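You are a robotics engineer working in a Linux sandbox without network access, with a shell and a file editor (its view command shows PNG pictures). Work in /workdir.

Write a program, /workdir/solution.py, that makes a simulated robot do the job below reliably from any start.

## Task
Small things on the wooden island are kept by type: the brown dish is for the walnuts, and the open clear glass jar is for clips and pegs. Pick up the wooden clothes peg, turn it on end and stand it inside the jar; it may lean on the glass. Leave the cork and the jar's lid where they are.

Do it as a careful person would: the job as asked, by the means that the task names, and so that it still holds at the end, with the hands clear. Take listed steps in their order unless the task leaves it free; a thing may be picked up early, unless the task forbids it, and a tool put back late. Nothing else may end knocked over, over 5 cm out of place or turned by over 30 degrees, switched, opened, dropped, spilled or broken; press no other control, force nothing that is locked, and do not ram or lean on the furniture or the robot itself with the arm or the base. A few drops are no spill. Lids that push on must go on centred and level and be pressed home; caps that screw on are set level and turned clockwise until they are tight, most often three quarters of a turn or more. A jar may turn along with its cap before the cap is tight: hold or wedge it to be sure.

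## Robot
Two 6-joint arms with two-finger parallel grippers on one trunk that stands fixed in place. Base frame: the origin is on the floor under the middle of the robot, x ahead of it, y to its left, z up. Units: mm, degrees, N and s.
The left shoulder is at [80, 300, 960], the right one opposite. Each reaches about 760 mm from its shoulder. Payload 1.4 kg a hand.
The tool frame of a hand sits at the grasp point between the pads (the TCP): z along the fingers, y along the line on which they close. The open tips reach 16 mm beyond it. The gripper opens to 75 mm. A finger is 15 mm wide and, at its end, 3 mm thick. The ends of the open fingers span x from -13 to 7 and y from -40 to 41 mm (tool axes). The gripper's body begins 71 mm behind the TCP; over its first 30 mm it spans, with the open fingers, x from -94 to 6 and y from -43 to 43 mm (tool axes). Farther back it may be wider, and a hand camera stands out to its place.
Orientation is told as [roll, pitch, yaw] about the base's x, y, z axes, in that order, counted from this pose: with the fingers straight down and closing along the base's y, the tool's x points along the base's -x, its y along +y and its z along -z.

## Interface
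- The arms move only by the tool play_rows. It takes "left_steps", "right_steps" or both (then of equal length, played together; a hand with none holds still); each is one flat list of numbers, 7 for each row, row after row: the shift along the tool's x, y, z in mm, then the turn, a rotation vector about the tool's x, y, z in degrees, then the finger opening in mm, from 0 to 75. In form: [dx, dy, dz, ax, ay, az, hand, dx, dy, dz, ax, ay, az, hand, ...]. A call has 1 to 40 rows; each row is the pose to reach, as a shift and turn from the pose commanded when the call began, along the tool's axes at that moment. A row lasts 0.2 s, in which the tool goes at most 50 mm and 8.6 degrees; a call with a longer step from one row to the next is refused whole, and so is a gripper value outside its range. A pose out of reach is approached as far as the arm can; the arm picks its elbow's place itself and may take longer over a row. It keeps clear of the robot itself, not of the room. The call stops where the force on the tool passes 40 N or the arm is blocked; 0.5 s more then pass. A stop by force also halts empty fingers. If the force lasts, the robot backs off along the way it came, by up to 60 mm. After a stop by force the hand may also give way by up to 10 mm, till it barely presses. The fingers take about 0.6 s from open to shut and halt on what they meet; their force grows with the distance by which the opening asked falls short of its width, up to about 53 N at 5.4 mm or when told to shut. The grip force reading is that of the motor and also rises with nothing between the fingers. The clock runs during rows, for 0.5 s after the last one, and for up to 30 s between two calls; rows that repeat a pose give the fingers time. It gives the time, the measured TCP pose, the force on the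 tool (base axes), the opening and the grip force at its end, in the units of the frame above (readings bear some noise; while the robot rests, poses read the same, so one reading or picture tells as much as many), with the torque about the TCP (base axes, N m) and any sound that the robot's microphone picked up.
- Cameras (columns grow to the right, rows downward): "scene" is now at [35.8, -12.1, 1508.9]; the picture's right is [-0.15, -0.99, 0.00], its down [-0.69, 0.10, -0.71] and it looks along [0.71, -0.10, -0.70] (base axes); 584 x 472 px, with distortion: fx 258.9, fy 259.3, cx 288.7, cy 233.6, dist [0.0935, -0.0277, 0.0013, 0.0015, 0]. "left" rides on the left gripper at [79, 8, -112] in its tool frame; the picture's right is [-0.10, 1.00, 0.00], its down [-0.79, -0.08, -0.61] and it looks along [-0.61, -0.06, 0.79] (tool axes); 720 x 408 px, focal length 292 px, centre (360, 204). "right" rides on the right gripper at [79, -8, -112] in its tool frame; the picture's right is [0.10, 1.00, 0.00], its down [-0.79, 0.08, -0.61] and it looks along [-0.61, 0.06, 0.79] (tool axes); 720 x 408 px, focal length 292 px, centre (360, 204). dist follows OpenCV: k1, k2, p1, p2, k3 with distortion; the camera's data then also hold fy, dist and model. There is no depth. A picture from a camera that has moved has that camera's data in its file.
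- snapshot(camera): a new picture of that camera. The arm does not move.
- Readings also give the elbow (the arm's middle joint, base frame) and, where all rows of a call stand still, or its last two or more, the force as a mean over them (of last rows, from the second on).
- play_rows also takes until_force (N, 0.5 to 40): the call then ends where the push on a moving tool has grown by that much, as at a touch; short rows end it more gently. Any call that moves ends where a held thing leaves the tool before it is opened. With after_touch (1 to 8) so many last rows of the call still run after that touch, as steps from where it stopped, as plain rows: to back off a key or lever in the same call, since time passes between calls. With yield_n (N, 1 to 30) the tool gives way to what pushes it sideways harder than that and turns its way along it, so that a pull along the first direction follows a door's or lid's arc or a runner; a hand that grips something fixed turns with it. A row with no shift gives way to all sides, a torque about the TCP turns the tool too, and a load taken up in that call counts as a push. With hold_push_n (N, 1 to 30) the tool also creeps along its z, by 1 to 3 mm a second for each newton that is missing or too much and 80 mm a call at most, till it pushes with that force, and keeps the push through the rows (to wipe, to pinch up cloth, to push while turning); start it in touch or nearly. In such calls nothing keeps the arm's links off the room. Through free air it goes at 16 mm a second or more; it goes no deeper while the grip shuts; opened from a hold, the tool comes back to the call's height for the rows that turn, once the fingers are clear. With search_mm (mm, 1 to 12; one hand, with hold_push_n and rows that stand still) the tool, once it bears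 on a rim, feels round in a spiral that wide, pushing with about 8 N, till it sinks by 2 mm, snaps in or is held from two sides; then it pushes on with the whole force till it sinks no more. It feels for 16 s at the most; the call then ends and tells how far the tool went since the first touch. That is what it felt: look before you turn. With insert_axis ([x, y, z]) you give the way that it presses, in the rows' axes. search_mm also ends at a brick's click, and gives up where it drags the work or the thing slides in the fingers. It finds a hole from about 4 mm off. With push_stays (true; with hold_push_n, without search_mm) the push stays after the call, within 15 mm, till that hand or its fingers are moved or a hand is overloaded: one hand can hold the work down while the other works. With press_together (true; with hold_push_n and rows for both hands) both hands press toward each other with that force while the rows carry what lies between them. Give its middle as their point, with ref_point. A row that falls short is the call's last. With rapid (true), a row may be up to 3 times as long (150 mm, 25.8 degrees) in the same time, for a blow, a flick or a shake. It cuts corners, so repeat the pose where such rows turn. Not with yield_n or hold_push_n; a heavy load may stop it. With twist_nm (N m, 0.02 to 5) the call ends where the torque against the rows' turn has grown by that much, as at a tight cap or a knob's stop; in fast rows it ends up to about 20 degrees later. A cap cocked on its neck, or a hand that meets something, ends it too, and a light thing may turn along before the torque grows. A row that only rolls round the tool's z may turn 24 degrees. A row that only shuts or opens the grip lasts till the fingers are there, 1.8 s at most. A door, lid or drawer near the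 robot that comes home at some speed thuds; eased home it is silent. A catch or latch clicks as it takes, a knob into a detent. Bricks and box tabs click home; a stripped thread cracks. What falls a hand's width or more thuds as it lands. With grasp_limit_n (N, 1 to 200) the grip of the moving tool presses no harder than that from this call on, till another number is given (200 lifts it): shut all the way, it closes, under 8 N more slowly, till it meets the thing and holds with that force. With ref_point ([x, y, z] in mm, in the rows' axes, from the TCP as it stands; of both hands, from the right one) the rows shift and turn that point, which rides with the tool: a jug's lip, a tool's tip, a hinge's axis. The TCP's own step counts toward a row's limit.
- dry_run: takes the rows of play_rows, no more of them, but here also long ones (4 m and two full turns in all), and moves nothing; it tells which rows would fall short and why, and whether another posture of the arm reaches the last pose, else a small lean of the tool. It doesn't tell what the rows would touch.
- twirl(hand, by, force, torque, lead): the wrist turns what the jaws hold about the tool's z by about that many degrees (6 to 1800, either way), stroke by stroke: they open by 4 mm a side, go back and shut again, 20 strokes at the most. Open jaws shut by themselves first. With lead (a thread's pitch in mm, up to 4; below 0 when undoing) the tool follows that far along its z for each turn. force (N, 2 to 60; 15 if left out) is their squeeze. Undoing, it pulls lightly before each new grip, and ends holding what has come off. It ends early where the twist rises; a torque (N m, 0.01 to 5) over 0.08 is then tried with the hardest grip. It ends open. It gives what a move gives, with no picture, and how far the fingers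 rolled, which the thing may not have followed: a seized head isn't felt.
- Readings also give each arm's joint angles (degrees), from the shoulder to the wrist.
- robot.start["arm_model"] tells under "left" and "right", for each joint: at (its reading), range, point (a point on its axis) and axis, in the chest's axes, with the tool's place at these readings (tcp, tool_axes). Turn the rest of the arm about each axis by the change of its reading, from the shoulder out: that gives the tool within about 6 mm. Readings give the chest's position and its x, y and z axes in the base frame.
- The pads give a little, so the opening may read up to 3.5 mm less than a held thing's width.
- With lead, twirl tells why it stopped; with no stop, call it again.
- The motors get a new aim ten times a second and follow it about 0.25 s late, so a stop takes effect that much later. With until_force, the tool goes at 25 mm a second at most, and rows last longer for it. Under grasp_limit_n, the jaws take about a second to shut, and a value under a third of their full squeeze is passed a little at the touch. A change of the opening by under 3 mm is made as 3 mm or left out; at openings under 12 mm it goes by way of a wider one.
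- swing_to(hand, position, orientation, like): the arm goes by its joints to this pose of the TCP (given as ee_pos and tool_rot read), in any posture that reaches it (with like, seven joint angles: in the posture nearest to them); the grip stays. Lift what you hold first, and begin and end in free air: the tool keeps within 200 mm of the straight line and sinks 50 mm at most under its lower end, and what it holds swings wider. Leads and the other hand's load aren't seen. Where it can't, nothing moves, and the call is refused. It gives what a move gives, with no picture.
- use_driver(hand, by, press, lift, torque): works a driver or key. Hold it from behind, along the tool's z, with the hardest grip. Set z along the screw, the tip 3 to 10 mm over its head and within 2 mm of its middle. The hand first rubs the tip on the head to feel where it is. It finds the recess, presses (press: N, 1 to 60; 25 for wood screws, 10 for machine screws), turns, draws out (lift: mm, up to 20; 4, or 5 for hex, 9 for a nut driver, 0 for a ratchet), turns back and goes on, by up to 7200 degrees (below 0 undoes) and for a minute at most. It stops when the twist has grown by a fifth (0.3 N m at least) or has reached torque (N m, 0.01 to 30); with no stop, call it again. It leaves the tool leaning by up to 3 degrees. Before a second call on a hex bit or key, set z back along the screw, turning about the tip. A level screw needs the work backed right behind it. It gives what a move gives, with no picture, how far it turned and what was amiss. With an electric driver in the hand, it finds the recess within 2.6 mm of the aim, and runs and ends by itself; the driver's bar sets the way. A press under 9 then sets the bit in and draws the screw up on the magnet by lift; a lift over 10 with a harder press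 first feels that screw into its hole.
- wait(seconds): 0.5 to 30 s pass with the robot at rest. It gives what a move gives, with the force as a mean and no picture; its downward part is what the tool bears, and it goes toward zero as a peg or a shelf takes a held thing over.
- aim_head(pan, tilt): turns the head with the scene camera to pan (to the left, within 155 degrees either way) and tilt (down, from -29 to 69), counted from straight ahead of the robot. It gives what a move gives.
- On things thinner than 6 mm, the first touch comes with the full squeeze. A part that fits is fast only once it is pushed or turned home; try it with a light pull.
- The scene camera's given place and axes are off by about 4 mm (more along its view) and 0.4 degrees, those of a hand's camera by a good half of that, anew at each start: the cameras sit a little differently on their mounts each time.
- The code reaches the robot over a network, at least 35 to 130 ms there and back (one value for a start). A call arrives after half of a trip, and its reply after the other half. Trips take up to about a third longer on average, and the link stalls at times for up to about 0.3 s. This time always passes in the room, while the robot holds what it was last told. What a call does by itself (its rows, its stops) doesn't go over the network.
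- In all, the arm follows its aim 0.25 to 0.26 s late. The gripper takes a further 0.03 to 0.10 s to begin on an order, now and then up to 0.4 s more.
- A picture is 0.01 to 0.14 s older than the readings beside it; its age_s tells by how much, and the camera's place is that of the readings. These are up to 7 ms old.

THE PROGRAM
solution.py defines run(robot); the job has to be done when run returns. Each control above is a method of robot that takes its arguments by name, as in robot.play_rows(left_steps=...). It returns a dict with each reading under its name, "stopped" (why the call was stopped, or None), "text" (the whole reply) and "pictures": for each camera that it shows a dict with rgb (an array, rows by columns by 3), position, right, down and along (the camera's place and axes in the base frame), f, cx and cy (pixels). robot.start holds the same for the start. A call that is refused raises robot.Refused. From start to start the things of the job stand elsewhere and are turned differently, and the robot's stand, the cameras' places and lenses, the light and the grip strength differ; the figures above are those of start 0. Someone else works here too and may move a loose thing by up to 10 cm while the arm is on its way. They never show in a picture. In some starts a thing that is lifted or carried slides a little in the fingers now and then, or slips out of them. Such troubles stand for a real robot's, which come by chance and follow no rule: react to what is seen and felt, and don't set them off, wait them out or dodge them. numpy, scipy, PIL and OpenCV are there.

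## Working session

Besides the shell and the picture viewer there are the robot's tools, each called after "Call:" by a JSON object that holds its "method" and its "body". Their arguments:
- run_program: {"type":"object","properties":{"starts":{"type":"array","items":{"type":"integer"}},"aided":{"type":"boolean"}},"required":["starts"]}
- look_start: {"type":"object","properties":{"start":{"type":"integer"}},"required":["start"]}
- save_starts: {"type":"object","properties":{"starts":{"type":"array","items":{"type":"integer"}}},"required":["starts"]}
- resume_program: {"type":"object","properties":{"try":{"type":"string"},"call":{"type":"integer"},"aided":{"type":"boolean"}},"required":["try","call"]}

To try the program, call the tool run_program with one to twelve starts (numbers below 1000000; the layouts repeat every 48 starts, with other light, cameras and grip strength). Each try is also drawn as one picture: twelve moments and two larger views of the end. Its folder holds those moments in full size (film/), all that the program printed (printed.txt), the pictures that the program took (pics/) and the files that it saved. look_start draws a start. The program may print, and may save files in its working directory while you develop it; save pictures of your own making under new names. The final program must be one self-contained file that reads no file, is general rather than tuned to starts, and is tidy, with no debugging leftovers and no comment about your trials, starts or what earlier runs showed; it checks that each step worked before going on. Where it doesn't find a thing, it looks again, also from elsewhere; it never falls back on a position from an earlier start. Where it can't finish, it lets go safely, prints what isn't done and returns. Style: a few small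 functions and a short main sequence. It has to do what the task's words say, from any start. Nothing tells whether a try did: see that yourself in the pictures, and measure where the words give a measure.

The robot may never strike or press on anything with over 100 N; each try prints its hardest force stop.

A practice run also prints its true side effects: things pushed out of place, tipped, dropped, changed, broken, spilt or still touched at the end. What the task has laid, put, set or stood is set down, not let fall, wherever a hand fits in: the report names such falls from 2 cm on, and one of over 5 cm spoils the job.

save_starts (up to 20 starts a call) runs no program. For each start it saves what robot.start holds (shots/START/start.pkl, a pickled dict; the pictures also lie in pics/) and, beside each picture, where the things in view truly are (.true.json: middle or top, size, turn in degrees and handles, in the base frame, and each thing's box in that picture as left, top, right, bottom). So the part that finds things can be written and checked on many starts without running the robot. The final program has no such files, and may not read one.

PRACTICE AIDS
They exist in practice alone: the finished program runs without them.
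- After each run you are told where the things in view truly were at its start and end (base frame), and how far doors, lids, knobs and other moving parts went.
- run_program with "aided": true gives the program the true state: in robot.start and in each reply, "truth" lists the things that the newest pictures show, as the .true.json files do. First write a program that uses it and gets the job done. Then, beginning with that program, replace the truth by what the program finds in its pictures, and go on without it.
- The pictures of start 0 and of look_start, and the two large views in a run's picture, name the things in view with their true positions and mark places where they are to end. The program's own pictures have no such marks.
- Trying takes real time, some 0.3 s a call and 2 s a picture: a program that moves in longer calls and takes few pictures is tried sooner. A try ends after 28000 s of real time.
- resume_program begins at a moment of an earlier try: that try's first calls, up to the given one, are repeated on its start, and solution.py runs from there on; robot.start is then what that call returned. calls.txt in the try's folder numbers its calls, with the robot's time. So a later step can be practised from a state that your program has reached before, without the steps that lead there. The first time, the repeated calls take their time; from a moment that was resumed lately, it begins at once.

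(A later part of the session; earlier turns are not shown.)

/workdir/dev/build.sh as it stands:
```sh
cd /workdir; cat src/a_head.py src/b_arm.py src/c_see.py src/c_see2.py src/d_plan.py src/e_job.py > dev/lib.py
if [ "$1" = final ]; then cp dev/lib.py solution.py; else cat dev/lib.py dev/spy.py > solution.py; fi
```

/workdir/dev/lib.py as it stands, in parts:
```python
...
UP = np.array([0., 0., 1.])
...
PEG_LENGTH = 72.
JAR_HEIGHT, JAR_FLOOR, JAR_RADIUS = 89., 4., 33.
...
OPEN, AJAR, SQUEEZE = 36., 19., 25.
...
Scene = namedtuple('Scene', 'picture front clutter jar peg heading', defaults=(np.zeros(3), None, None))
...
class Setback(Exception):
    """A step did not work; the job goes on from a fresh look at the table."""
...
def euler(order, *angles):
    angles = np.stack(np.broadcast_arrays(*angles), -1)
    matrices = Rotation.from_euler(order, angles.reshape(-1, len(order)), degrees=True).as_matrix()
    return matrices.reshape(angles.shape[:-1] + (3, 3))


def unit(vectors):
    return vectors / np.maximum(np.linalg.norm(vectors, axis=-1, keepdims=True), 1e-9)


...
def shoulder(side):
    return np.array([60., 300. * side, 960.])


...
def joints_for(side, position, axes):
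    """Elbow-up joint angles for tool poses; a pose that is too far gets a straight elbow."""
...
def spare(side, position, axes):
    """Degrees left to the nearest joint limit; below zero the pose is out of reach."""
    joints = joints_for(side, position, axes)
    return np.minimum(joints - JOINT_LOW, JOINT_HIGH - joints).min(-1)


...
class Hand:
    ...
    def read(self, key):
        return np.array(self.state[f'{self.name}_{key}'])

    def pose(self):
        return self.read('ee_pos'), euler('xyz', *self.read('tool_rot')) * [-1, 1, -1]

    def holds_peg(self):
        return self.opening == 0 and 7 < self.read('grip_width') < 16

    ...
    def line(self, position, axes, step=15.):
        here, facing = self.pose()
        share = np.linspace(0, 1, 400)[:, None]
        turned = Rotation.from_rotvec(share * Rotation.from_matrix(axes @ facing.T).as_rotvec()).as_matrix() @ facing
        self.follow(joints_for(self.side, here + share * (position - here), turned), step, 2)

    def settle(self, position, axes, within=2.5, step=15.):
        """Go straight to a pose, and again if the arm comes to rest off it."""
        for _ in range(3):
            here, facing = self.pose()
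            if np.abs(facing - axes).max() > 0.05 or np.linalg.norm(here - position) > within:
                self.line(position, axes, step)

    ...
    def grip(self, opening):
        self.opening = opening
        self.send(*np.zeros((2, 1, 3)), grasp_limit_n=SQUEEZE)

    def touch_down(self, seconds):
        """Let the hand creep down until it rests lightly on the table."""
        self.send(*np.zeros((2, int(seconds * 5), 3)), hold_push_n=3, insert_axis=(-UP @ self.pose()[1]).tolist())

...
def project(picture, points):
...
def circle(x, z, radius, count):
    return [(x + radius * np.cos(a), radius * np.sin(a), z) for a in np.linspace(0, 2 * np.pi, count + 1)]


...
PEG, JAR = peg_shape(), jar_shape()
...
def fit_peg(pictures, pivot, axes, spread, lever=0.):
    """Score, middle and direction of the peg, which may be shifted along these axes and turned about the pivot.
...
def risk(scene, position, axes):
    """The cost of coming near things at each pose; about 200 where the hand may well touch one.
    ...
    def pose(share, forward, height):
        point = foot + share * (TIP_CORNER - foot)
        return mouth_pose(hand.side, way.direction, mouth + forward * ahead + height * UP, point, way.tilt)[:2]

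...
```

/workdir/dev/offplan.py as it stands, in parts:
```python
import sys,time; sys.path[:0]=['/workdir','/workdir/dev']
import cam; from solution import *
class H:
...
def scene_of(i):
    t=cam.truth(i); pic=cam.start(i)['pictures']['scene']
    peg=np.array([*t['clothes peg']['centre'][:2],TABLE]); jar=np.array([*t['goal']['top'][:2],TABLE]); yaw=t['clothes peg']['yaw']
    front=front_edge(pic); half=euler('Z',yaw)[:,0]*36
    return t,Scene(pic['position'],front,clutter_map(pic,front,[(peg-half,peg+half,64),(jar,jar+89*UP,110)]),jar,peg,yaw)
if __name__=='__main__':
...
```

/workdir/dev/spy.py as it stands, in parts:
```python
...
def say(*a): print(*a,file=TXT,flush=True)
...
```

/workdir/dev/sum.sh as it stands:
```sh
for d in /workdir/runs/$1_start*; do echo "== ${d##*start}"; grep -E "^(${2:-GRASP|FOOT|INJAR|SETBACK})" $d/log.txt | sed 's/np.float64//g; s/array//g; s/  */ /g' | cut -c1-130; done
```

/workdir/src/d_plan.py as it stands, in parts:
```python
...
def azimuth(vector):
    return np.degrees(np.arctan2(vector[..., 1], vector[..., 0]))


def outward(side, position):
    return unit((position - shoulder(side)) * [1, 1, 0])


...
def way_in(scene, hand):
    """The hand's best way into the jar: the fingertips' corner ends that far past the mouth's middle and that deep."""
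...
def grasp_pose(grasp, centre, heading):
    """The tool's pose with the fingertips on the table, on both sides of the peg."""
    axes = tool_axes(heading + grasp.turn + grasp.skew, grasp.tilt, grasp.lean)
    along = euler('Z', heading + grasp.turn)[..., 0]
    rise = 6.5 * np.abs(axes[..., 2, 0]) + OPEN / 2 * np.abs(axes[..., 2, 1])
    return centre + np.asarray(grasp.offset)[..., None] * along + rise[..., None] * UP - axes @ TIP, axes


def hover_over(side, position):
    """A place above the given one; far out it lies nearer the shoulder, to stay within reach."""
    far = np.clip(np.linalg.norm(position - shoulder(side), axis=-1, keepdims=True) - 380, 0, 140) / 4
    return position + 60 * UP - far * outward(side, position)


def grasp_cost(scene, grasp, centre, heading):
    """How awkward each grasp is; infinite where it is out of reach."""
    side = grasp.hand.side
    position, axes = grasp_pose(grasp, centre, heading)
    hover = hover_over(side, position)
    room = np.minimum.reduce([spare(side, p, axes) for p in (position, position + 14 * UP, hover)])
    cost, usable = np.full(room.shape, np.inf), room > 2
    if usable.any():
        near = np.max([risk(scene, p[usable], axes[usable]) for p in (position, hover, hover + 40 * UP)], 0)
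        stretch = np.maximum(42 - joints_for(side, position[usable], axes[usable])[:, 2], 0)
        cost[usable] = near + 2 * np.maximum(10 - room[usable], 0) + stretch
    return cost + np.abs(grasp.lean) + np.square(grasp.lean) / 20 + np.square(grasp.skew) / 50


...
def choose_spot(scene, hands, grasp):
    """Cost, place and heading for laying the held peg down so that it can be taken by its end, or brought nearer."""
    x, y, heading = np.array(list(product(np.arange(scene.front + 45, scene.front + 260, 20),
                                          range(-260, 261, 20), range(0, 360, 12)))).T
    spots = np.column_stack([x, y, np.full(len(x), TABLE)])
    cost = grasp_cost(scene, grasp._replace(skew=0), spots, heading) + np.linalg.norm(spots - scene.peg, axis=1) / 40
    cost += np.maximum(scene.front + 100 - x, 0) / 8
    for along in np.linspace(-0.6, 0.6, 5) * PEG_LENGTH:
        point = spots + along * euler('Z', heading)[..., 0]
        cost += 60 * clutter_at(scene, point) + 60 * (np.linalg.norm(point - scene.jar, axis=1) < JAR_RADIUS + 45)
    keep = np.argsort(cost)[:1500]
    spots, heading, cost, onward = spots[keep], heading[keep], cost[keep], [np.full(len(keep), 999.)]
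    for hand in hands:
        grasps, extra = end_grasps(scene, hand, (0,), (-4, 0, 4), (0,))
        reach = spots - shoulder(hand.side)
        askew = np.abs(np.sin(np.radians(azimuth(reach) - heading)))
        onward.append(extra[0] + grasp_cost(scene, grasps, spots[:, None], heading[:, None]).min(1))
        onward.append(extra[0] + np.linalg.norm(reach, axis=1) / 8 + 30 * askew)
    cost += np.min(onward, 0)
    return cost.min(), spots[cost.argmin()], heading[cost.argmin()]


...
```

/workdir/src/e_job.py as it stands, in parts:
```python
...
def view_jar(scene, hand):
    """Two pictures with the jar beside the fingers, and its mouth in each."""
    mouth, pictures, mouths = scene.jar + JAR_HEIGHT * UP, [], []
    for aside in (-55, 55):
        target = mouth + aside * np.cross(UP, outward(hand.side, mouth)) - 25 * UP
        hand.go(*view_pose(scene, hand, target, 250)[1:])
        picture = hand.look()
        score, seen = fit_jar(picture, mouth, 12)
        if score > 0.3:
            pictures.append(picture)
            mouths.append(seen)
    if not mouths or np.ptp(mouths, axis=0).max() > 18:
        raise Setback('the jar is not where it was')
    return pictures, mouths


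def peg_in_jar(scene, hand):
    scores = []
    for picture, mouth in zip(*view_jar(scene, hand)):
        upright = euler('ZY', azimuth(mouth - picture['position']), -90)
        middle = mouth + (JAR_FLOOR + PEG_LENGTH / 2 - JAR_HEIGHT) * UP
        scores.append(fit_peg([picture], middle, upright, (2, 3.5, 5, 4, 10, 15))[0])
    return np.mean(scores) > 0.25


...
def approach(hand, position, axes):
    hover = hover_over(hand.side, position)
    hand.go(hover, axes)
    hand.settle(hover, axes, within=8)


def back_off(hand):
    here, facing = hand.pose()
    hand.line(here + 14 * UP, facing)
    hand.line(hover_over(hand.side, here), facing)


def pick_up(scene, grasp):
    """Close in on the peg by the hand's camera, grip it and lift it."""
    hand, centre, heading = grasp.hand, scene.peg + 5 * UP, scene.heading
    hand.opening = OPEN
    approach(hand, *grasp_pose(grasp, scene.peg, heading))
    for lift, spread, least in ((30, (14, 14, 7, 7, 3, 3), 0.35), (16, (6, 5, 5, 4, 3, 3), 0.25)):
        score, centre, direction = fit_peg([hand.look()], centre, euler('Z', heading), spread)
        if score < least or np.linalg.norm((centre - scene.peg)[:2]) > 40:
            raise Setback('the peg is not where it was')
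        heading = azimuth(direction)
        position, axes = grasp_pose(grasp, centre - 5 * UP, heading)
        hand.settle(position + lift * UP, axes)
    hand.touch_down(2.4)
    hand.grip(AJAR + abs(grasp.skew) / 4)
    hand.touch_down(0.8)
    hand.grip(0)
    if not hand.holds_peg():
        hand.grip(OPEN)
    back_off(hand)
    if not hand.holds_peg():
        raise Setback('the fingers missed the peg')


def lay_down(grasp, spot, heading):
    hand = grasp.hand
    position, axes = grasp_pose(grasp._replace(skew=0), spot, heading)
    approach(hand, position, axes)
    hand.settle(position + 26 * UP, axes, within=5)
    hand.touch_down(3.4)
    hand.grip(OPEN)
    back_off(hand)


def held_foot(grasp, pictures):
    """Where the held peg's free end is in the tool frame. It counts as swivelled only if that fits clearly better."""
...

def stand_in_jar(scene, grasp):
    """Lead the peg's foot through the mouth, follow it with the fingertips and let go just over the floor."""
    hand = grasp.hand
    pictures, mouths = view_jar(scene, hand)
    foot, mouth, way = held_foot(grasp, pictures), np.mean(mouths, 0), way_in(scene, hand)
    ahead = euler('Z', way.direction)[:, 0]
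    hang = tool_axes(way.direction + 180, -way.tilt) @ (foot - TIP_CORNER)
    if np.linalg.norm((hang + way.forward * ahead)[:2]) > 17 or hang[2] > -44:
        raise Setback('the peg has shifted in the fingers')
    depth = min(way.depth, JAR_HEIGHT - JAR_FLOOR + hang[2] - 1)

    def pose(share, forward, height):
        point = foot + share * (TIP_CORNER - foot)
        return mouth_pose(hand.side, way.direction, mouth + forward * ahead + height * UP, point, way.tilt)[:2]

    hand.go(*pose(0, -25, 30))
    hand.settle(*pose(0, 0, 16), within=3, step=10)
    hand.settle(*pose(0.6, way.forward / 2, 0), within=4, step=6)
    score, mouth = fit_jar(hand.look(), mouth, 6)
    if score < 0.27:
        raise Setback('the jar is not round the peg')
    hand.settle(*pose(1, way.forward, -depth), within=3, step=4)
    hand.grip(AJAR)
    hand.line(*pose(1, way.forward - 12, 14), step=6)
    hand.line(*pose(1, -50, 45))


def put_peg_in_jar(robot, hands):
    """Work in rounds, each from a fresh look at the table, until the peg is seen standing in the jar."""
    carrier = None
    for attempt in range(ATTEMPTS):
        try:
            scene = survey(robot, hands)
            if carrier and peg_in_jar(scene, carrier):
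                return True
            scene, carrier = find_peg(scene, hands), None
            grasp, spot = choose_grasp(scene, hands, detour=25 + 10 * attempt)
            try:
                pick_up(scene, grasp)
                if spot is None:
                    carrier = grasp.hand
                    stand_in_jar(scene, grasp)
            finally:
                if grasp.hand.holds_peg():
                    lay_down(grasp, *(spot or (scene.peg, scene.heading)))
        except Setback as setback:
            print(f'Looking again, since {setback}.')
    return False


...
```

```bash
cd /workdir; rm -rf src_v3; cp -r src src_v3; python - <<'EOF'
import re
def sub(path, old, new):
    s=open(path).read(); assert s.count(old)==1,(path,old,s.count(old)); open(path,'w').write(s.replace(old,new))
sub('src/d_plan.py','''def hover_over(side, position):
    """A place above the given one; far out it lies nearer the shoulder, to stay within reach."""
    far = np.clip(np.linalg.norm(position - shoulder(side), axis=-1, keepdims=True) - 380, 0, 140) / 4
    return position + 60 * UP - far * outward(side, position)
''','''def hover_over(side, position, height=60.):
    """A place above the given one; high up and far out it lies nearer the shoulder, to stay within reach."""
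    far = np.clip(np.linalg.norm(position - shoulder(side), axis=-1, keepdims=True) - 380, 0, 140)
    return position + height * UP - far * max(height - 16, 0) / 176 * outward(side, position)
''')
sub('src/d_plan.py','''        stretch = np.maximum(42 - joints_for(side, position[usable], axes[usable])[:, 2], 0)
        cost[usable] = near + 2 * np.maximum(10 - room[usable], 0) + stretch
''','''        elbow = joints_for(side, (position + 20 * UP + 12 * outward(side, position))[usable], axes[usable])[:, 2]
        cost[usable] = near + 2 * np.maximum(10 - room[usable], 0) + 1.5 * np.maximum(38 - elbow, 0)
''')
sub('src/d_plan.py','''        onward.append(extra[0] + grasp_cost(scene, grasps, spots[:, None], heading[:, None]).min(1))
''','''        beyond = spots + 12 * unit(reach)
        onward.append(extra[0] + grasp_cost(scene, grasps, beyond[:, None], heading[:, None]).min(1))
''')
sub('src/e_job.py','''mouth)) - 25 * UP''','''mouth)) - 40 * UP''')
sub('src/e_job.py','''    scores = []
    for picture, mouth in zip(*view_jar(scene, hand)):
        upright = euler('ZY', azimuth(mouth - picture['position']), -90)
        middle = mouth + (JAR_FLOOR + PEG_LENGTH / 2 - JAR_HEIGHT) * UP
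        scores.append(fit_peg([picture], middle, upright, (2, 3.5, 5, 4, 10, 15))[0])
    return np.mean(scores) > 0.25
''','''    """Whether the peg shows on end behind the glass; the jar's own rings don't count."""
    scores = []
    for picture, mouth in zip(*view_jar(scene, hand)):
        for pixel in np.int32(project(picture, mouth + JAR.points)):
            cv2.circle(picture['free'], pixel, 4, 0, -1)
        upright = euler('ZY', azimuth(mouth - picture['position']), -90)
        middle = mouth + (JAR_FLOOR + PEG_LENGTH / 2 - JAR_HEIGHT) * UP
        scores.append(fit_peg([picture], middle, upright, (2, 3.5, 6, 4, 10, 15))[0])
    return np.mean(scores) > 0.3
''')
sub('src/e_job.py','''        hand.settle(position + lift * UP, axes)
''','''        hand.settle(hover_over(hand.side, position, lift), axes)
''')
sub('src/e_job.py','''    hand = grasp.hand
    position, axes = grasp_pose(grasp._replace(skew=0), spot, heading)
    approach(hand, position, axes)
    hand.settle(position + 26 * UP, axes, within=5)
    hand.touch_down(3.4)
    hand.grip(OPEN)
    back_off(hand)
''','''    """Set the held peg down on the table; a stop on the way doesn't make the hand let go of it in the air."""
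    hand = grasp.hand
    position, axes = grasp_pose(grasp._replace(skew=0), spot, heading)
    for _ in range(4):
        if not hand.holds_peg():
            return
        with suppress(Setback):
            approach(hand, position, axes)
            hand.settle(position + 26 * UP, axes, within=5)
            break
    with suppress(Setback):
        hand.touch_down(3.4)
    hand.grip(OPEN)
    back_off(hand)
''')
sub('src/e_job.py','''def stand_in_jar(scene, grasp):
    """Lead the peg's foot through the mouth, follow it with the fingertips and let go just over the floor."""
    hand = grasp.hand
    pictures, mouths = view_jar(scene, hand)
    foot, mouth, way = held_foot(grasp, pictures), np.mean(mouths, 0), way_in(scene, hand)
    ahead''','''def stand_in_jar(hand, foot, mouth, way):
    """Lead the peg's foot through the mouth, follow it with the fingertips and let go just over the floor."""
    ahead''')
sub('src/e_job.py','''                if spot is None:
                    carrier = grasp.hand
                    stand_in_jar(scene, grasp)
            finally:
                if grasp.hand.holds_peg():
                    lay_down(grasp, *(spot or (scene.peg, scene.heading)))
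''','''                if spot is None:
                    pictures, mouths = view_jar(scene, grasp.hand)
                    foot, carrier = held_foot(grasp, pictures), grasp.hand
                    stand_in_jar(carrier, foot, np.mean(mouths, 0), way_in(scene, carrier))
            finally:
                lay_down(grasp, *(spot or (scene.peg, scene.heading)))
''')
sub('dev/offplan.py',"Scene(pic['position'],front","Scene(pic,front")
EOF
sh dev/build.sh; sed -i 's/from solution import \*/from lib import */' dev/offplan.py; cd dev; timeout 550 python offplan.py 2>&1 | cut -c1-220
```

```text
0 2 r[180, 18, -45, -12, 0] c28  -> [465  20] 336  r[0, 0, 30, 0, -28] c4  th45 f8 d25 c1  2.0s
1 -4 r[0, 15, 30, 8, -28] c19  th45 f8 d25 c1  0.7s
2 -4 l[0, 10, 30, -4, -28] c21  th45 f8 d25 c1  1.0s
3 0 r[180, 0, -45, 0, 0] c0  -> [503 -60] 324  r[0, 0, 30, 0, -28] c0  th45 f8 d25 c4  1.8s
4 2 l[180, 0, 30, 0, -28] c4  th45 f8 d25 c1  1.1s
5 -6 l[180, 20, 30, 0, -28] c22  th48 f8 d22 c8  0.7s
6 6 r[180, 5, 30, 0, -28] c0  th45 f8 d25 c1  1.1s
7 -8 r[0, 20, 30, 8, -28] c42  th45 f8 d25 c1  0.9s
8 -6 l[180, 0, -25, 0, 0] c0  -> [507 200] 48  l[0, 0, 30, 0, -28] c0  th46 f8 d24 c4  1.6s
9 -6 l[0, 5, 30, 0, -28] c2  th47 f8 d23 c6  0.9s
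10 0 l[180, 36, -30, 0, 0] c27  -> [483 100] 36  l[0, 0, 30, 0, -28] c0  th45 f8 d25 c1  1.4s
11 2 r[0, 9, -45, 0, 8] c2  -> [ 545 -160] 132  r[180, 0, 10, 4, -28] c13  th74 f8 d5 c54 nc18 0.9s
12 -8 l[180, -9, -40, 0, 0] c7  -> [515 -60] 324  r[0, 0, 30, 0, -28] c2  th45 f8 d25 c2  1.7s
13 2 r[0, 9, -50, -18, 8] c73 jar21 -> [455 200] 228  l[180, 0, 30, 0, -28] c5  th45 f8 d25 c1  1.4s
14 -4 l[180, -18, 15, 0, 0] c12  -> [459 160] 228  l[180, 0, 30, 0, -28] c0  th45 f8 d25 c1  1.8s
15 -8 r[0, 0, -25, 0, 0] c0  -> [ 475 -120] 264  r[180, 0, 26, 0, -28] c0  th45 f8 d25 c1  1.9s
16 6 l[0, -5, 29, 0, -28] c1  th55 f8 d16 c22  1.1s
17 -2 r[0, 0, -45, 0, 8] c0  -> [421  60] 288  r[180, 0, 30, 0, -28] c0  th45 f8 d25 c1  2.1s
18 -6 l[0, -18, 0, 6, 8] c20  -> [427 180] 228  l[180, 0, 30, 0, -28] c8  th46 f8 d24 c4  1.7s
19 -4 r[0, 0, -15, 0, 0] c0  -> [ 419 -140] 264  r[180, 0, 30, 0, -28] c0  th45 f8 d25 c1  1.8s
20 2 l[0, 20, 30, 0, -28] c22  th50 f8 d20 c13  0.9s
21 0 l[180, -18, -30, 0, 8] c6  -> [443 220] 48  l[0, 0, 30, 0, -28] c0  th45 f8 d25 c1  1.8s
22 -4 l[180, -20, 30, -8, -28] c31  th45 f8 d25 c1  1.1s
23 -6 l[180, -18, -40, 0, 0] c6  -> [477  80] 36  l[0, 0, 30, 0, -28] c1  th45 f8 d25 c1  1.9s
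24 -6 l[0, -15, 30, -4, -28] c10  th45 f8 d25 c1  0.9s
25 -8 l[180, 0, -35, 0, 0] c0  -> [505 160] 48  l[0, 0, 10, -4, -28] c6  th86 f0 d-2 c67  1.2s
26 2 l[180, 15, 30, 8, -28] c27  th46 f8 d24 c4  0.7s
27 -8 l[0, 18, -30, 0, 0] c7  -> [455  20] 156  r[180, 0, 22, 0, -28] c9  th50 f8 d20 c13  1.9s
28 4 l[180, 0, -15, -18, 0] c35  -> [427  40] 264  l[0, 0, 30, 0, -28] c0  th45 f8 d25 c1  1.9s
29 -10 l[180, 0, -40, 0, 0] c2  -> [503 -60] 324  r[0, 0, 30, 0, -28] c1  th49 f8 d21 c10  1.3s
30 0 l[180, 27, -40, -6, 8] c25 cork10 -> [503 100] 264 cork23 l[0, 0, 22, 4, -28] c10 cork22 th45 f8 d25 c1  1.4s
31 -2 no arm has a way to the peg 0.1s
```

Call:
{"method": "run_program", "body": {"starts": [59,75,76,64,73,61,55,78,67,58], "aided": true}}

```text
start 59: the program ran to its end; ended at 228 s after 93 calls; force stops 0; side effects: none; picture: runs/019_start59/film.png
truly, at the start (base frame, mm): clothes peg middle [607.0, -8.0, 925.0], turned -176.0 degrees; nut jar top [755.0, -88.0, 924.0], turned 28.0 degrees; nut cracker middle [660.0, -300.0, 957.0], turned -90.0 degrees; cork middle [650.0, 228.0, 939.0], turned 90.0 degrees; nut cracker lever middle [660.0, -293.0, 1062.0], turned to -31.9 degrees (shut -32.0, open 9.0); nut jar middle [755.0, -88.0, 964.0], turned 28.0 degrees; walnut middle [839.0, -352.0, 944.0], turned 113.0 degrees
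truly, at the end (base frame, mm): clothes peg middle [767.0, -88.0, 960.0], turned 7.0 degrees; nut jar top [755.0, -88.0, 924.0], turned 28.0 degrees; nut cracker lever middle [660.0, -293.0, 1062.0], turned to -31.9 degrees (shut -32.0, open 9.0); nut cracker middle [660.0, -300.0, 957.0], turned -90.0 degrees; cork middle [650.0, 228.0, 939.0], turned 90.0 degrees
truly, parts that move: nut cracker lever turns from -32 (shut) to 9 (open) degrees: -31.9 at the start, -31.9 to -31.9 on the way, -31.9 at the end
The peg stands in the jar.

start 75: the program ran to its end; ended at 176 s after 76 calls; force stops 0; side effects: none; picture: runs/019_start75/film.png
truly, at the start (base frame, mm): clothes peg middle [512.0, 25.0, 925.0], turned 131.0 degrees; nut jar top [611.0, -17.0, 924.0], turned 170.0 degrees; cork middle [450.0, 158.0, 939.0], turned 90.0 degrees; nut cracker lever middle [460.0, -393.0, 1062.0], turned to -31.9 degrees (shut -32.0, open 9.0); nut cracker middle [460.0, -400.0, 957.0], turned -90.0 degrees; walnut middle [639.0, -452.0, 944.0], turned 113.0 degrees; jar lid middle [660.0, 100.0, 927.0], turned 90.0 degrees; walnut middle [660.0, -416.0, 944.0], turned 113.0 degrees; side plate middle [660.0, -440.0, 932.0], turned 95.0 degrees; nut jar middle [611.0, -17.0, 964.0], turned 170.0 degrees
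truly, at the end (base frame, mm): clothes peg middle [620.0, -19.0, 960.0], turned 29.0 degrees; nut jar top [611.0, -17.0, 924.0], turned 170.0 degrees; nut cracker lever middle [460.0, -393.0, 1062.0], turned to -31.9 degrees (shut -32.0, open 9.0); cork middle [450.0, 158.0, 939.0], turned 90.0 degrees; nut cracker middle [460.0, -400.0, 957.0], turned -90.0 degrees; walnut middle [639.0, -452.0, 944.0], turned 113.0 degrees; walnut middle [660.0, -416.0, 944.0], turned 113.0 degrees; side plate middle [660.0, -440.0, 932.0], turned 95.0 degrees; walnut middle [681.0, -452.0, 944.0], turned 103.0 degrees; jar lid middle [660.0, 100.0, 927.0], turned 90.0 degrees
truly, parts that move: nut cracker lever turns from -32 (shut) to 9 (open) degrees: -31.9 at the start, -31.9 to -31.9 on the way, -31.9 at the end
The peg stands in the jar.

start 76: the program ran to its end; ended at 110 s after 46 calls; force stops 0; side effects: none; picture: runs/019_start76/film.png
truly, at the start (base frame, mm): clothes peg middle [545.0, 173.0, 925.0], turned -91.0 degrees; nut jar top [514.0, 36.0, 924.0], turned 129.0 degrees; cork middle [399.0, 300.0, 939.0], turned 90.0 degrees; nut cracker lever middle [460.0, -293.0, 1062.0], turned to -31.9 degrees (shut -32.0, open 9.0); nut cracker middle [460.0, -300.0, 957.0], turned -90.0 degrees; nut jar middle [514.0, 36.0, 964.0], turned 129.0 degrees; jar lid middle [660.0, 200.0, 927.0], turned 90.0 degrees; walnut middle [639.0, -352.0, 944.0], turned 113.0 degrees
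truly, at the end (base frame, mm): clothes peg middle [520.0, 31.0, 960.0], turned 145.0 degrees; nut jar top [514.0, 36.0, 924.0], turned 128.0 degrees; nut cracker lever middle [460.0, -293.0, 1062.0], turned to -31.9 degrees (shut -32.0, open 9.0); cork middle [399.0, 300.0, 939.0], turned 90.0 degrees; nut cracker middle [460.0, -300.0, 957.0], turned -90.0 degrees; walnut middle [639.0, -352.0, 944.0], turned 113.0 degrees; nut jar middle [514.0, 36.0, 964.0], turned 128.0 degrees; walnut middle [660.0, -316.0, 944.0], turned 113.0 degrees; side plate middle [660.0, -340.0, 932.0], turned 95.0 degrees; walnut middle [681.0, -352.0, 944.0], turned 103.0 degrees; jar lid middle [660.0, 200.0, 927.0], turned 90.0 degrees
truly, parts that move: nut cracker lever turns from -32 (shut) to 9 (open) degrees: -31.9 at the start, -31.9 to -31.9 on the way, -31.9 at the end
The peg stands in the jar.

start 64: the program ran to its end; ended at 104 s after 43 calls; force stops 0; side effects: none; picture: runs/019_start64/film.png
truly, at the start (base frame, mm): clothes peg middle [430.0, 13.0, 925.0], turned 35.0 degrees; nut jar top [584.0, -74.0, 924.0], turned -42.0 degrees; cork middle [450.0, 260.0, 939.0], turned 90.0 degrees; nut cracker lever middle [460.0, -293.0, 1062.0], turned to -31.9 degrees (shut -32.0, open 9.0); nut cracker middle [460.0, -300.0, 957.0], turned -90.0 degrees; jar lid middle [660.0, 200.0, 927.0], turned 90.0 degrees; walnut middle [639.0, -352.0, 944.0], turned 113.0 degrees
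truly, at the end (base frame, mm): clothes peg middle [586.0, -70.0, 960.0], turned 140.0 degrees; nut jar top [584.0, -74.0, 924.0], turned -42.0 degrees; nut cracker lever middle [460.0, -293.0, 1062.0], turned to -31.9 degrees (shut -32.0, open 9.0); cork middle [450.0, 260.0, 939.0], turned 90.0 degrees; nut cracker middle [460.0, -300.0, 957.0], turned -90.0 degrees; walnut middle [639.0, -352.0, 944.0], turned 113.0 degrees; walnut middle [660.0, -316.0, 944.0], turned 113.0 degrees; nut jar middle [584.0, -74.0, 964.0], turned -42.0 degrees; side plate middle [660.0, -340.0, 932.0], turned 95.0 degrees; jar lid middle [660.0, 200.0, 927.0], turned 90.0 degrees; walnut middle [681.0, -352.0, 944.0], turned 103.0 degrees
truly, parts that move: nut cracker lever turns from -32 (shut) to 9 (open) degrees: -31.9 at the start, -31.9 to -31.9 on the way, -31.9 at the end
The peg stands in the jar.

start 73: the program ran to its end; ended at 165 s after 71 calls; force stops 0; side effects: none; picture: runs/019_start73/film.png
truly, at the start (base frame, mm): clothes peg middle [539.0, 39.0, 925.0], turned -56.0 degrees; nut jar top [760.0, -16.0, 924.0], turned -79.0 degrees; cork middle [600.0, 239.0, 939.0], turned 90.0 degrees; nut cracker middle [610.0, -250.0, 957.0], turned -90.0 degrees; nut cracker lever middle [610.0, -243.0, 1062.0], turned to -31.9 degrees (shut -32.0, open 9.0)
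truly, at the end (base frame, mm): clothes peg middle [755.0, -11.0, 959.0], turned -24.0 degrees; nut jar top [760.0, -16.0, 924.0], turned -79.0 degrees; nut cracker lever middle [610.0, -243.0, 1062.0], turned to -31.9 degrees (shut -32.0, open 9.0); cork middle [600.0, 239.0, 939.0], turned 90.0 degrees; nut cracker middle [610.0, -250.0, 957.0], turned -90.0 degrees
truly, parts that move: nut cracker lever turns from -32 (shut) to 9 (open) degrees: -31.9 at the start, -31.9 to -31.9 on the way, -31.9 at the end
The peg stands in the jar.

start 61: the program ran to its end; ended at 178 s after 72 calls; force stops 0; side effects: none; picture: runs/019_start61/film.png
truly, at the start (base frame, mm): clothes peg middle [587.0, 47.0, 925.0], turned -141.0 degrees; nut jar top [457.0, 12.0, 924.0], turned 135.0 degrees; cork middle [405.0, 250.0, 939.0], turned 90.0 degrees; nut cracker lever middle [510.0, -343.0, 1062.0], turned to -31.9 degrees (shut -32.0, open 9.0); nut cracker middle [510.0, -350.0, 957.0], turned -90.0 degrees; nut jar middle [457.0, 12.0, 964.0], turned 135.0 degrees; jar lid middle [710.0, 150.0, 927.0], turned 90.0 degrees
truly, at the end (base frame, mm): clothes peg middle [464.0, 15.0, 959.0], turned 35.0 degrees; nut jar top [457.0, 12.0, 924.0], turned 135.0 degrees; nut cracker lever middle [510.0, -343.0, 1062.0], turned to -31.9 degrees (shut -32.0, open 9.0); cork middle [405.0, 250.0, 939.0], turned 90.0 degrees; nut cracker middle [510.0, -350.0, 957.0], turned -90.0 degrees; nut jar middle [457.0, 12.0, 964.0], turned 135.0 degrees; walnut middle [689.0, -402.0, 944.0], turned 113.0 degrees; walnut middle [710.0, -366.0, 944.0], turned 113.0 degrees
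truly, parts that move: nut cracker lever turns from -32 (shut) to 9 (open) degrees: -31.9 at the start, -31.9 to -31.9 on the way, -31.9 at the end
The peg stands in the jar.

start 55: the program ran to its end; ended at 172 s after 71 calls; force stops 0; side effects: none; picture: runs/019_start55/film.png
truly, at the start (base frame, mm): clothes peg middle [520.0, 32.0, 925.0], turned -42.0 degrees; nut jar top [446.0, -115.0, 924.0], turned -111.0 degrees; cork middle [330.0, 200.0, 939.0], turned 90.0 degrees; nut cracker lever middle [460.0, -393.0, 1062.0], turned to -31.9 degrees (shut -32.0, open 9.0); nut cracker middle [460.0, -400.0, 957.0], turned -90.0 degrees; walnut middle [639.0, -452.0, 944.0], turned 113.0 degrees; nut jar middle [446.0, -115.0, 964.0], turned -111.0 degrees; jar lid middle [660.0, 100.0, 927.0], turned 90.0 degrees; walnut middle [660.0, -416.0, 944.0], turned 113.0 degrees; side plate middle [660.0, -440.0, 932.0], turned 95.0 degrees
truly, at the end (base frame, mm): clothes peg middle [451.0, -115.0, 959.0], turned -154.0 degrees; nut jar top [446.0, -116.0, 924.0], turned -110.0 degrees; nut cracker lever middle [460.0, -393.0, 1062.0], turned to -31.9 degrees (shut -32.0, open 9.0); cork middle [330.0, 200.0, 939.0], turned 90.0 degrees; nut cracker middle [460.0, -400.0, 957.0], turned -90.0 degrees; nut jar middle [446.0, -116.0, 964.0], turned -110.0 degrees; walnut middle [639.0, -452.0, 944.0], turned 113.0 degrees; walnut middle [660.0, -416.0, 944.0], turned 113.0 degrees; side plate middle [660.0, -440.0, 932.0], turned 95.0 degrees; walnut middle [681.0, -452.0, 944.0], turned 103.0 degrees
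truly, parts that move: nut cracker lever turns from -32 (shut) to 9 (open) degrees: -31.9 at the start, -31.9 to -31.9 on the way, -31.9 at the end
The peg stands in the jar.

start 78: the program ran to its end; ended at 258 s after 103 calls; force stops 0; side effects: none; picture: runs/019_start78/film.png
truly, at the start (base frame, mm): clothes peg middle [556.0, 89.0, 925.0], turned -58.0 degrees; nut jar top [514.0, -62.0, 924.0], turned -162.0 degrees; cork middle [447.0, 200.0, 939.0], turned 90.0 degrees; nut cracker middle [560.0, -400.0, 957.0], turned -90.0 degrees; compactor start key middle [585.0, 316.0, 732.0], slid to -0.0 (shut 0.0, open 4.0); nut cracker lever middle [560.0, -393.0, 1062.0], turned to -31.9 degrees (shut -32.0, open 9.0); nut jar middle [514.0, -62.0, 964.0], turned -162.0 degrees
truly, at the end (base frame, mm): clothes peg middle [512.0, -57.0, 959.0], turned -41.0 degrees; nut jar top [514.0, -62.0, 924.0], turned -162.0 degrees; nut cracker lever middle [560.0, -393.0, 1062.0], turned to -31.9 degrees (shut -32.0, open 9.0); cork middle [447.0, 200.0, 939.0], turned 90.0 degrees; nut cracker middle [560.0, -400.0, 957.0], turned -90.0 degrees; nut jar middle [514.0, -62.0, 964.0], turned -162.0 degrees
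truly, parts that move: compactor start key slides from 0 (shut) to 4 (open) mm: -0 at the start, -0 to -0 on the way, -0 at the end; nut cracker lever turns from -32 (shut) to 9 (open) degrees: -31.9 at the start, -31.9 to -31.9 on the way, -31.9 at the end
The peg stands in the jar.

start 67: the program ran to its end; ended at 268 s after 101 calls; force stops 0; side effects: none; picture: runs/019_start67/film.png
truly, at the start (base frame, mm): clothes peg middle [490.0, -114.0, 925.0], turned -166.0 degrees; nut jar top [615.0, -225.0, 924.0], turned -71.0 degrees; nut cracker lever middle [460.0, -493.0, 1062.0], turned to -31.9 degrees (shut -32.0, open 9.0); nut cracker middle [460.0, -500.0, 957.0], turned -90.0 degrees; cork middle [508.0, 100.0, 939.0], turned 90.0 degrees; walnut middle [639.0, -552.0, 944.0], turned 113.0 degrees; walnut middle [660.0, -516.0, 944.0], turned 113.0 degrees; side plate middle [660.0, -540.0, 932.0], turned 95.0 degrees; nut jar middle [615.0, -225.0, 964.0], turned -71.0 degrees
truly, at the end (base frame, mm): clothes peg middle [623.0, -225.0, 960.0], turned 11.0 degrees; nut jar top [615.0, -225.0, 924.0], turned -72.0 degrees; nut cracker lever middle [460.0, -493.0, 1062.0], turned to -31.9 degrees (shut -32.0, open 9.0); nut cracker middle [460.0, -500.0, 957.0], turned -90.0 degrees; nut jar middle [615.0, -225.0, 964.0], turned -72.0 degrees; cork middle [508.0, 100.0, 939.0], turned 90.0 degrees
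truly, parts that move: nut cracker lever turns from -32 (shut) to 9 (open) degrees: -31.9 at the start, -31.9 to -31.9 on the way, -31.9 at the end
Looking again, since the peg is not where it was.
The peg stands in the jar.

start 58: the program ran to its end; ended at 186 s after 77 calls; force stops 0; side effects: none; picture: runs/019_start58/film.png
truly, at the start (base frame, mm): clothes peg middle [567.0, 140.0, 925.0], turned -49.0 degrees; nut jar top [519.0, -31.0, 924.0], turned 65.0 degrees; cork middle [450.0, 232.0, 939.0], turned 90.0 degrees; nut cracker lever middle [460.0, -243.0, 1062.0], turned to -31.9 degrees (shut -32.0, open 9.0); nut cracker middle [460.0, -250.0, 957.0], turned -90.0 degrees; jar lid middle [660.0, 250.0, 927.0], turned 90.0 degrees; nut jar middle [519.0, -31.0, 964.0], turned 65.0 degrees; walnut middle [639.0, -302.0, 944.0], turned 113.0 degrees
truly, at the end (base frame, mm): clothes peg middle [525.0, -35.0, 959.0], turned 155.0 degrees; nut jar top [519.0, -31.0, 924.0], turned 65.0 degrees; nut cracker lever middle [460.0, -243.0, 1062.0], turned to -31.9 degrees (shut -32.0, open 9.0); cork middle [450.0, 232.0, 939.0], turned 90.0 degrees; nut cracker middle [460.0, -250.0, 957.0], turned -90.0 degrees; walnut middle [639.0, -302.0, 944.0], turned 113.0 degrees; jar lid middle [660.0, 250.0, 927.0], turned 90.0 degrees; nut jar middle [519.0, -31.0, 964.0], turned 65.0 degrees; walnut middle [660.0, -266.0, 944.0], turned 113.0 degrees; side plate middle [660.0, -290.0, 932.0], turned 95.0 degrees; walnut middle [681.0, -302.0, 944.0], turned 103.0 degrees
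truly, parts that move: nut cracker lever turns from -32 (shut) to 9 (open) degrees: -31.9 at the start, -31.9 to -31.9 on the way, -31.9 at the end
Looking again, since the peg is not where it was.
The peg stands in the jar.
```

```bash
cd /workdir; sh dev/sum.sh 019; grep -h "fit_peg.*(2, 3.5)" runs/019*/log.txt | awk '{print $5}' | tr '\n' ' '
```

```text
== 55
GRASP left [ 0 0 -30 0 0] (([451., 20., 920.]), 156.0) [ 1.2 -47.4 45. 8. 24.5]
GRASP right [180. 0. 30. 0. -28.] None [ 1.2 25.6 45. 8. 24.5]
FOOT [55.7 -0.6 45.9]
INJAR True ([451.0, -115.0, 959.0], -154.0, 67, [924.0, 994.0])
== 58
GRASP left [ 0 0 -35 0 8] (([463., 100., 920.]), 216.0) [ 3.1 -36.5 45. 8. 24.5]
SETBACK in pick_up the peg is not where it was
GRASP left [ 0 9 -30 0 0] (([483., 100., 920.]), 216.0) [ 3.1 -36.5 45. 8. 24.5]
GRASP left [ 0. 0. 30. 0. -28.] None [ 5.5 -28.4 45. 8. 24.5]
FOOT [52.9 0.6 48.5]
INJAR True ([525.0, -35.0, 959.0], 155.0, 69, [924.0, 995.0])
== 59
GRASP right [180 9 -45 0 0] (([ 541., -160., 920.]), 312.0) [56.5 9.5 76. 8. 3.5]
GRASP right [180. 0. 10. 4. -28.] None [57.8 9.8 77. 8. 3. ]
FOOT [61.3 -1.9 34. ]
INJAR True ([767.0, -88.0, 960.0], 7.0, 90, [924.0, 996.0])
== 61
GRASP right [180 18 -50 -6 -16] (([ 447., -140., 920.]), 324.0) [ 1.2 37.6 45. 8. 24.5]
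GRASP right [180. -5. 30. 0. -28.] None [ 1.2 37.7 45. 8. 24.5]
FOOT [53.2 -0.3 47.4]
INJAR True ([464.0, 15.0, 959.0], 35.0, 69, [924.0, 995.0])
== 64
GRASP left [ 0. -10. 29. -4. -28.] None [ 22.2 -36.4 55. 8. 16.1]
FOOT [59.6 0.6 50. ]
INJAR True ([586.0, -70.0, 960.0], 140.0, 90, [924.0, 996.0])
== 67
GRASP right [180 0 -15 0 0] (([ 399., -140., 920.]), 84.0) [ 1.2 7.4 45. 8. 24.5]
SETBACK in pick_up the peg is not where it was
GRASP right [180 0 -20 0 0] (([ 439., -120., 920.]), 84.0) [ 1.2 7.4 45. 8. 24.5]
GRASP right [ 0. 0. 30. 0. -28.] None [ 1.2 7.4 45. 8. 24.5]
FOOT [60.6 -2.3 48.6]
INJAR True ([623.0, -225.0, 960.0], 11.0, 70, [924.0, 995.0])
== 73
GRASP left [ 0 0 -30 0 0] (([505., 260., 920.]), 108.0) [ 66. -24.1 84. 0. -1.4]
GRASP left [180. 0. 10. 4. -28.] None [ 66. -24.1 84. 0. -1.4]
FOOT [64.5 0.3 22.4]
INJAR True ([755.0, -11.0, 959.0], -24.0, 111, [924.0, 995.0])
== 75
GRASP left [ 0 9 -30 0 0] (([461., 20., 920.]), 156.0) [ 18.5 -30.9 53. 8. 17.6]
GRASP right [180. 0. 30. 0. -28.] None [ 8.2 26.6 48. 8. 21.7]
FOOT [54.7 0.8 45.6]
INJAR True ([620.0, -19.0, 960.0], 29.0, 74, [924.0, 996.0])
== 76
GRASP left [180. 15. 30. 8. -28.] None [ 1.2 -30.8 45. 8. 24.5]
FOOT [56.7 -3.4 47.9]
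INJAR True ([520.0, 31.0, 960.0], 145.0, 70, [924.0, 995.0])
== 78
GRASP left [ 0 -9 -35 0 0] (([509., 160., 920.]), 96.0) [ 1.2 -38.5 45. 8. 24.5]
GRASP left [ 0 0 -40 0 0] (([529., 160., 920.]), 228.0) [ 1.2 -38.5 45. 8. 24.5]
GRASP left [ 0. 0. 30. 0. -28.] None [ 1.2 -38.5 45. 8. 24.5]
FOOT [45. -1.1 51.2]
INJAR True ([512.0, -57.0, 959.0], -41.0, 113, [924.0, 994.0])
0.32 0.43 0.39 0.45 0.47 0.40 0.42 0.44 0.45 0.45 0.45 0.43 0.39 0.47 0.42 0.39 0.35 0.39 0.52 0.51 
```

View /workdir/runs/019_start73/film.png

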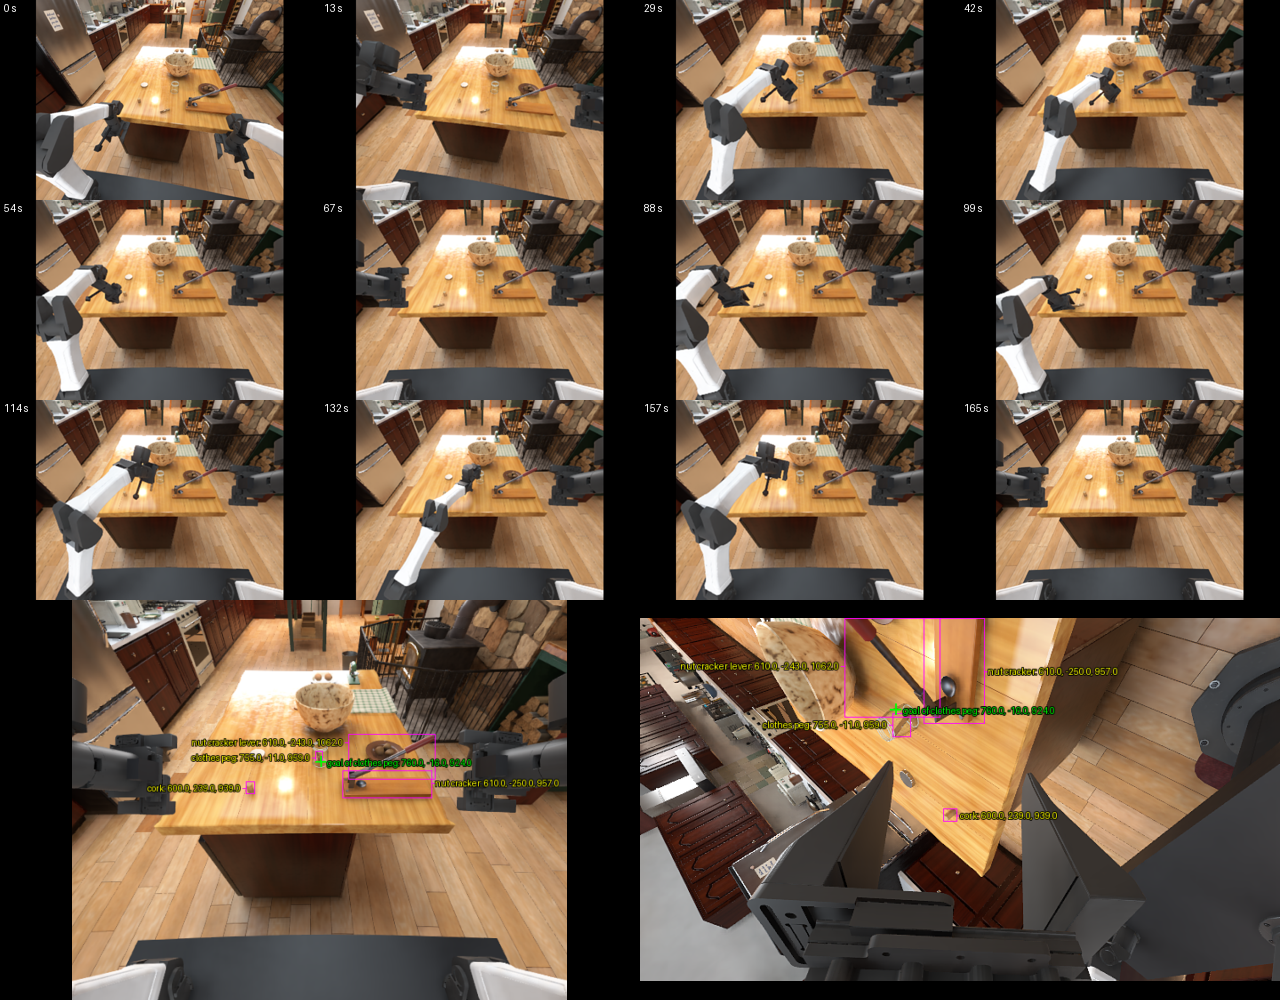

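```bash
cd /workdir; cat > dev/drop.py <<'EOF'

_pick=pick_up; DROPPED=[]
def pick_up(scene,grasp):
    _pick(scene,grasp)
    if not DROPPED:
        DROPPED.append(1); hand=grasp.hand
        here,facing=hand.pose(); along=euler('Z',scene.heading)[:,0]
        best=None
        for a in (55,-55,48,-48,40,-40):
            for up in (10,30):
                axes=Rotation.from_rotvec(along*a,degrees=True).as_matrix()@facing
                p=here+up*UP
                if best is None and spare(hand.side,p,axes)>3 and risk(scene,p[None],axes[None])[0]<60: best=(p,axes,a)
        if best: hand.line(*best[:2])
        say('GRASP forced drop',best and best[2])
        hand.grip(OPEN); hand.line(here+40*UP,facing)
        raise Setback('forced drop')
EOF
cat dev/lib.py dev/spy.py dev/drop.py > solution.py; python -c "import ast;ast.parse(open('solution.py').read())"
```

```text
(no output)
```

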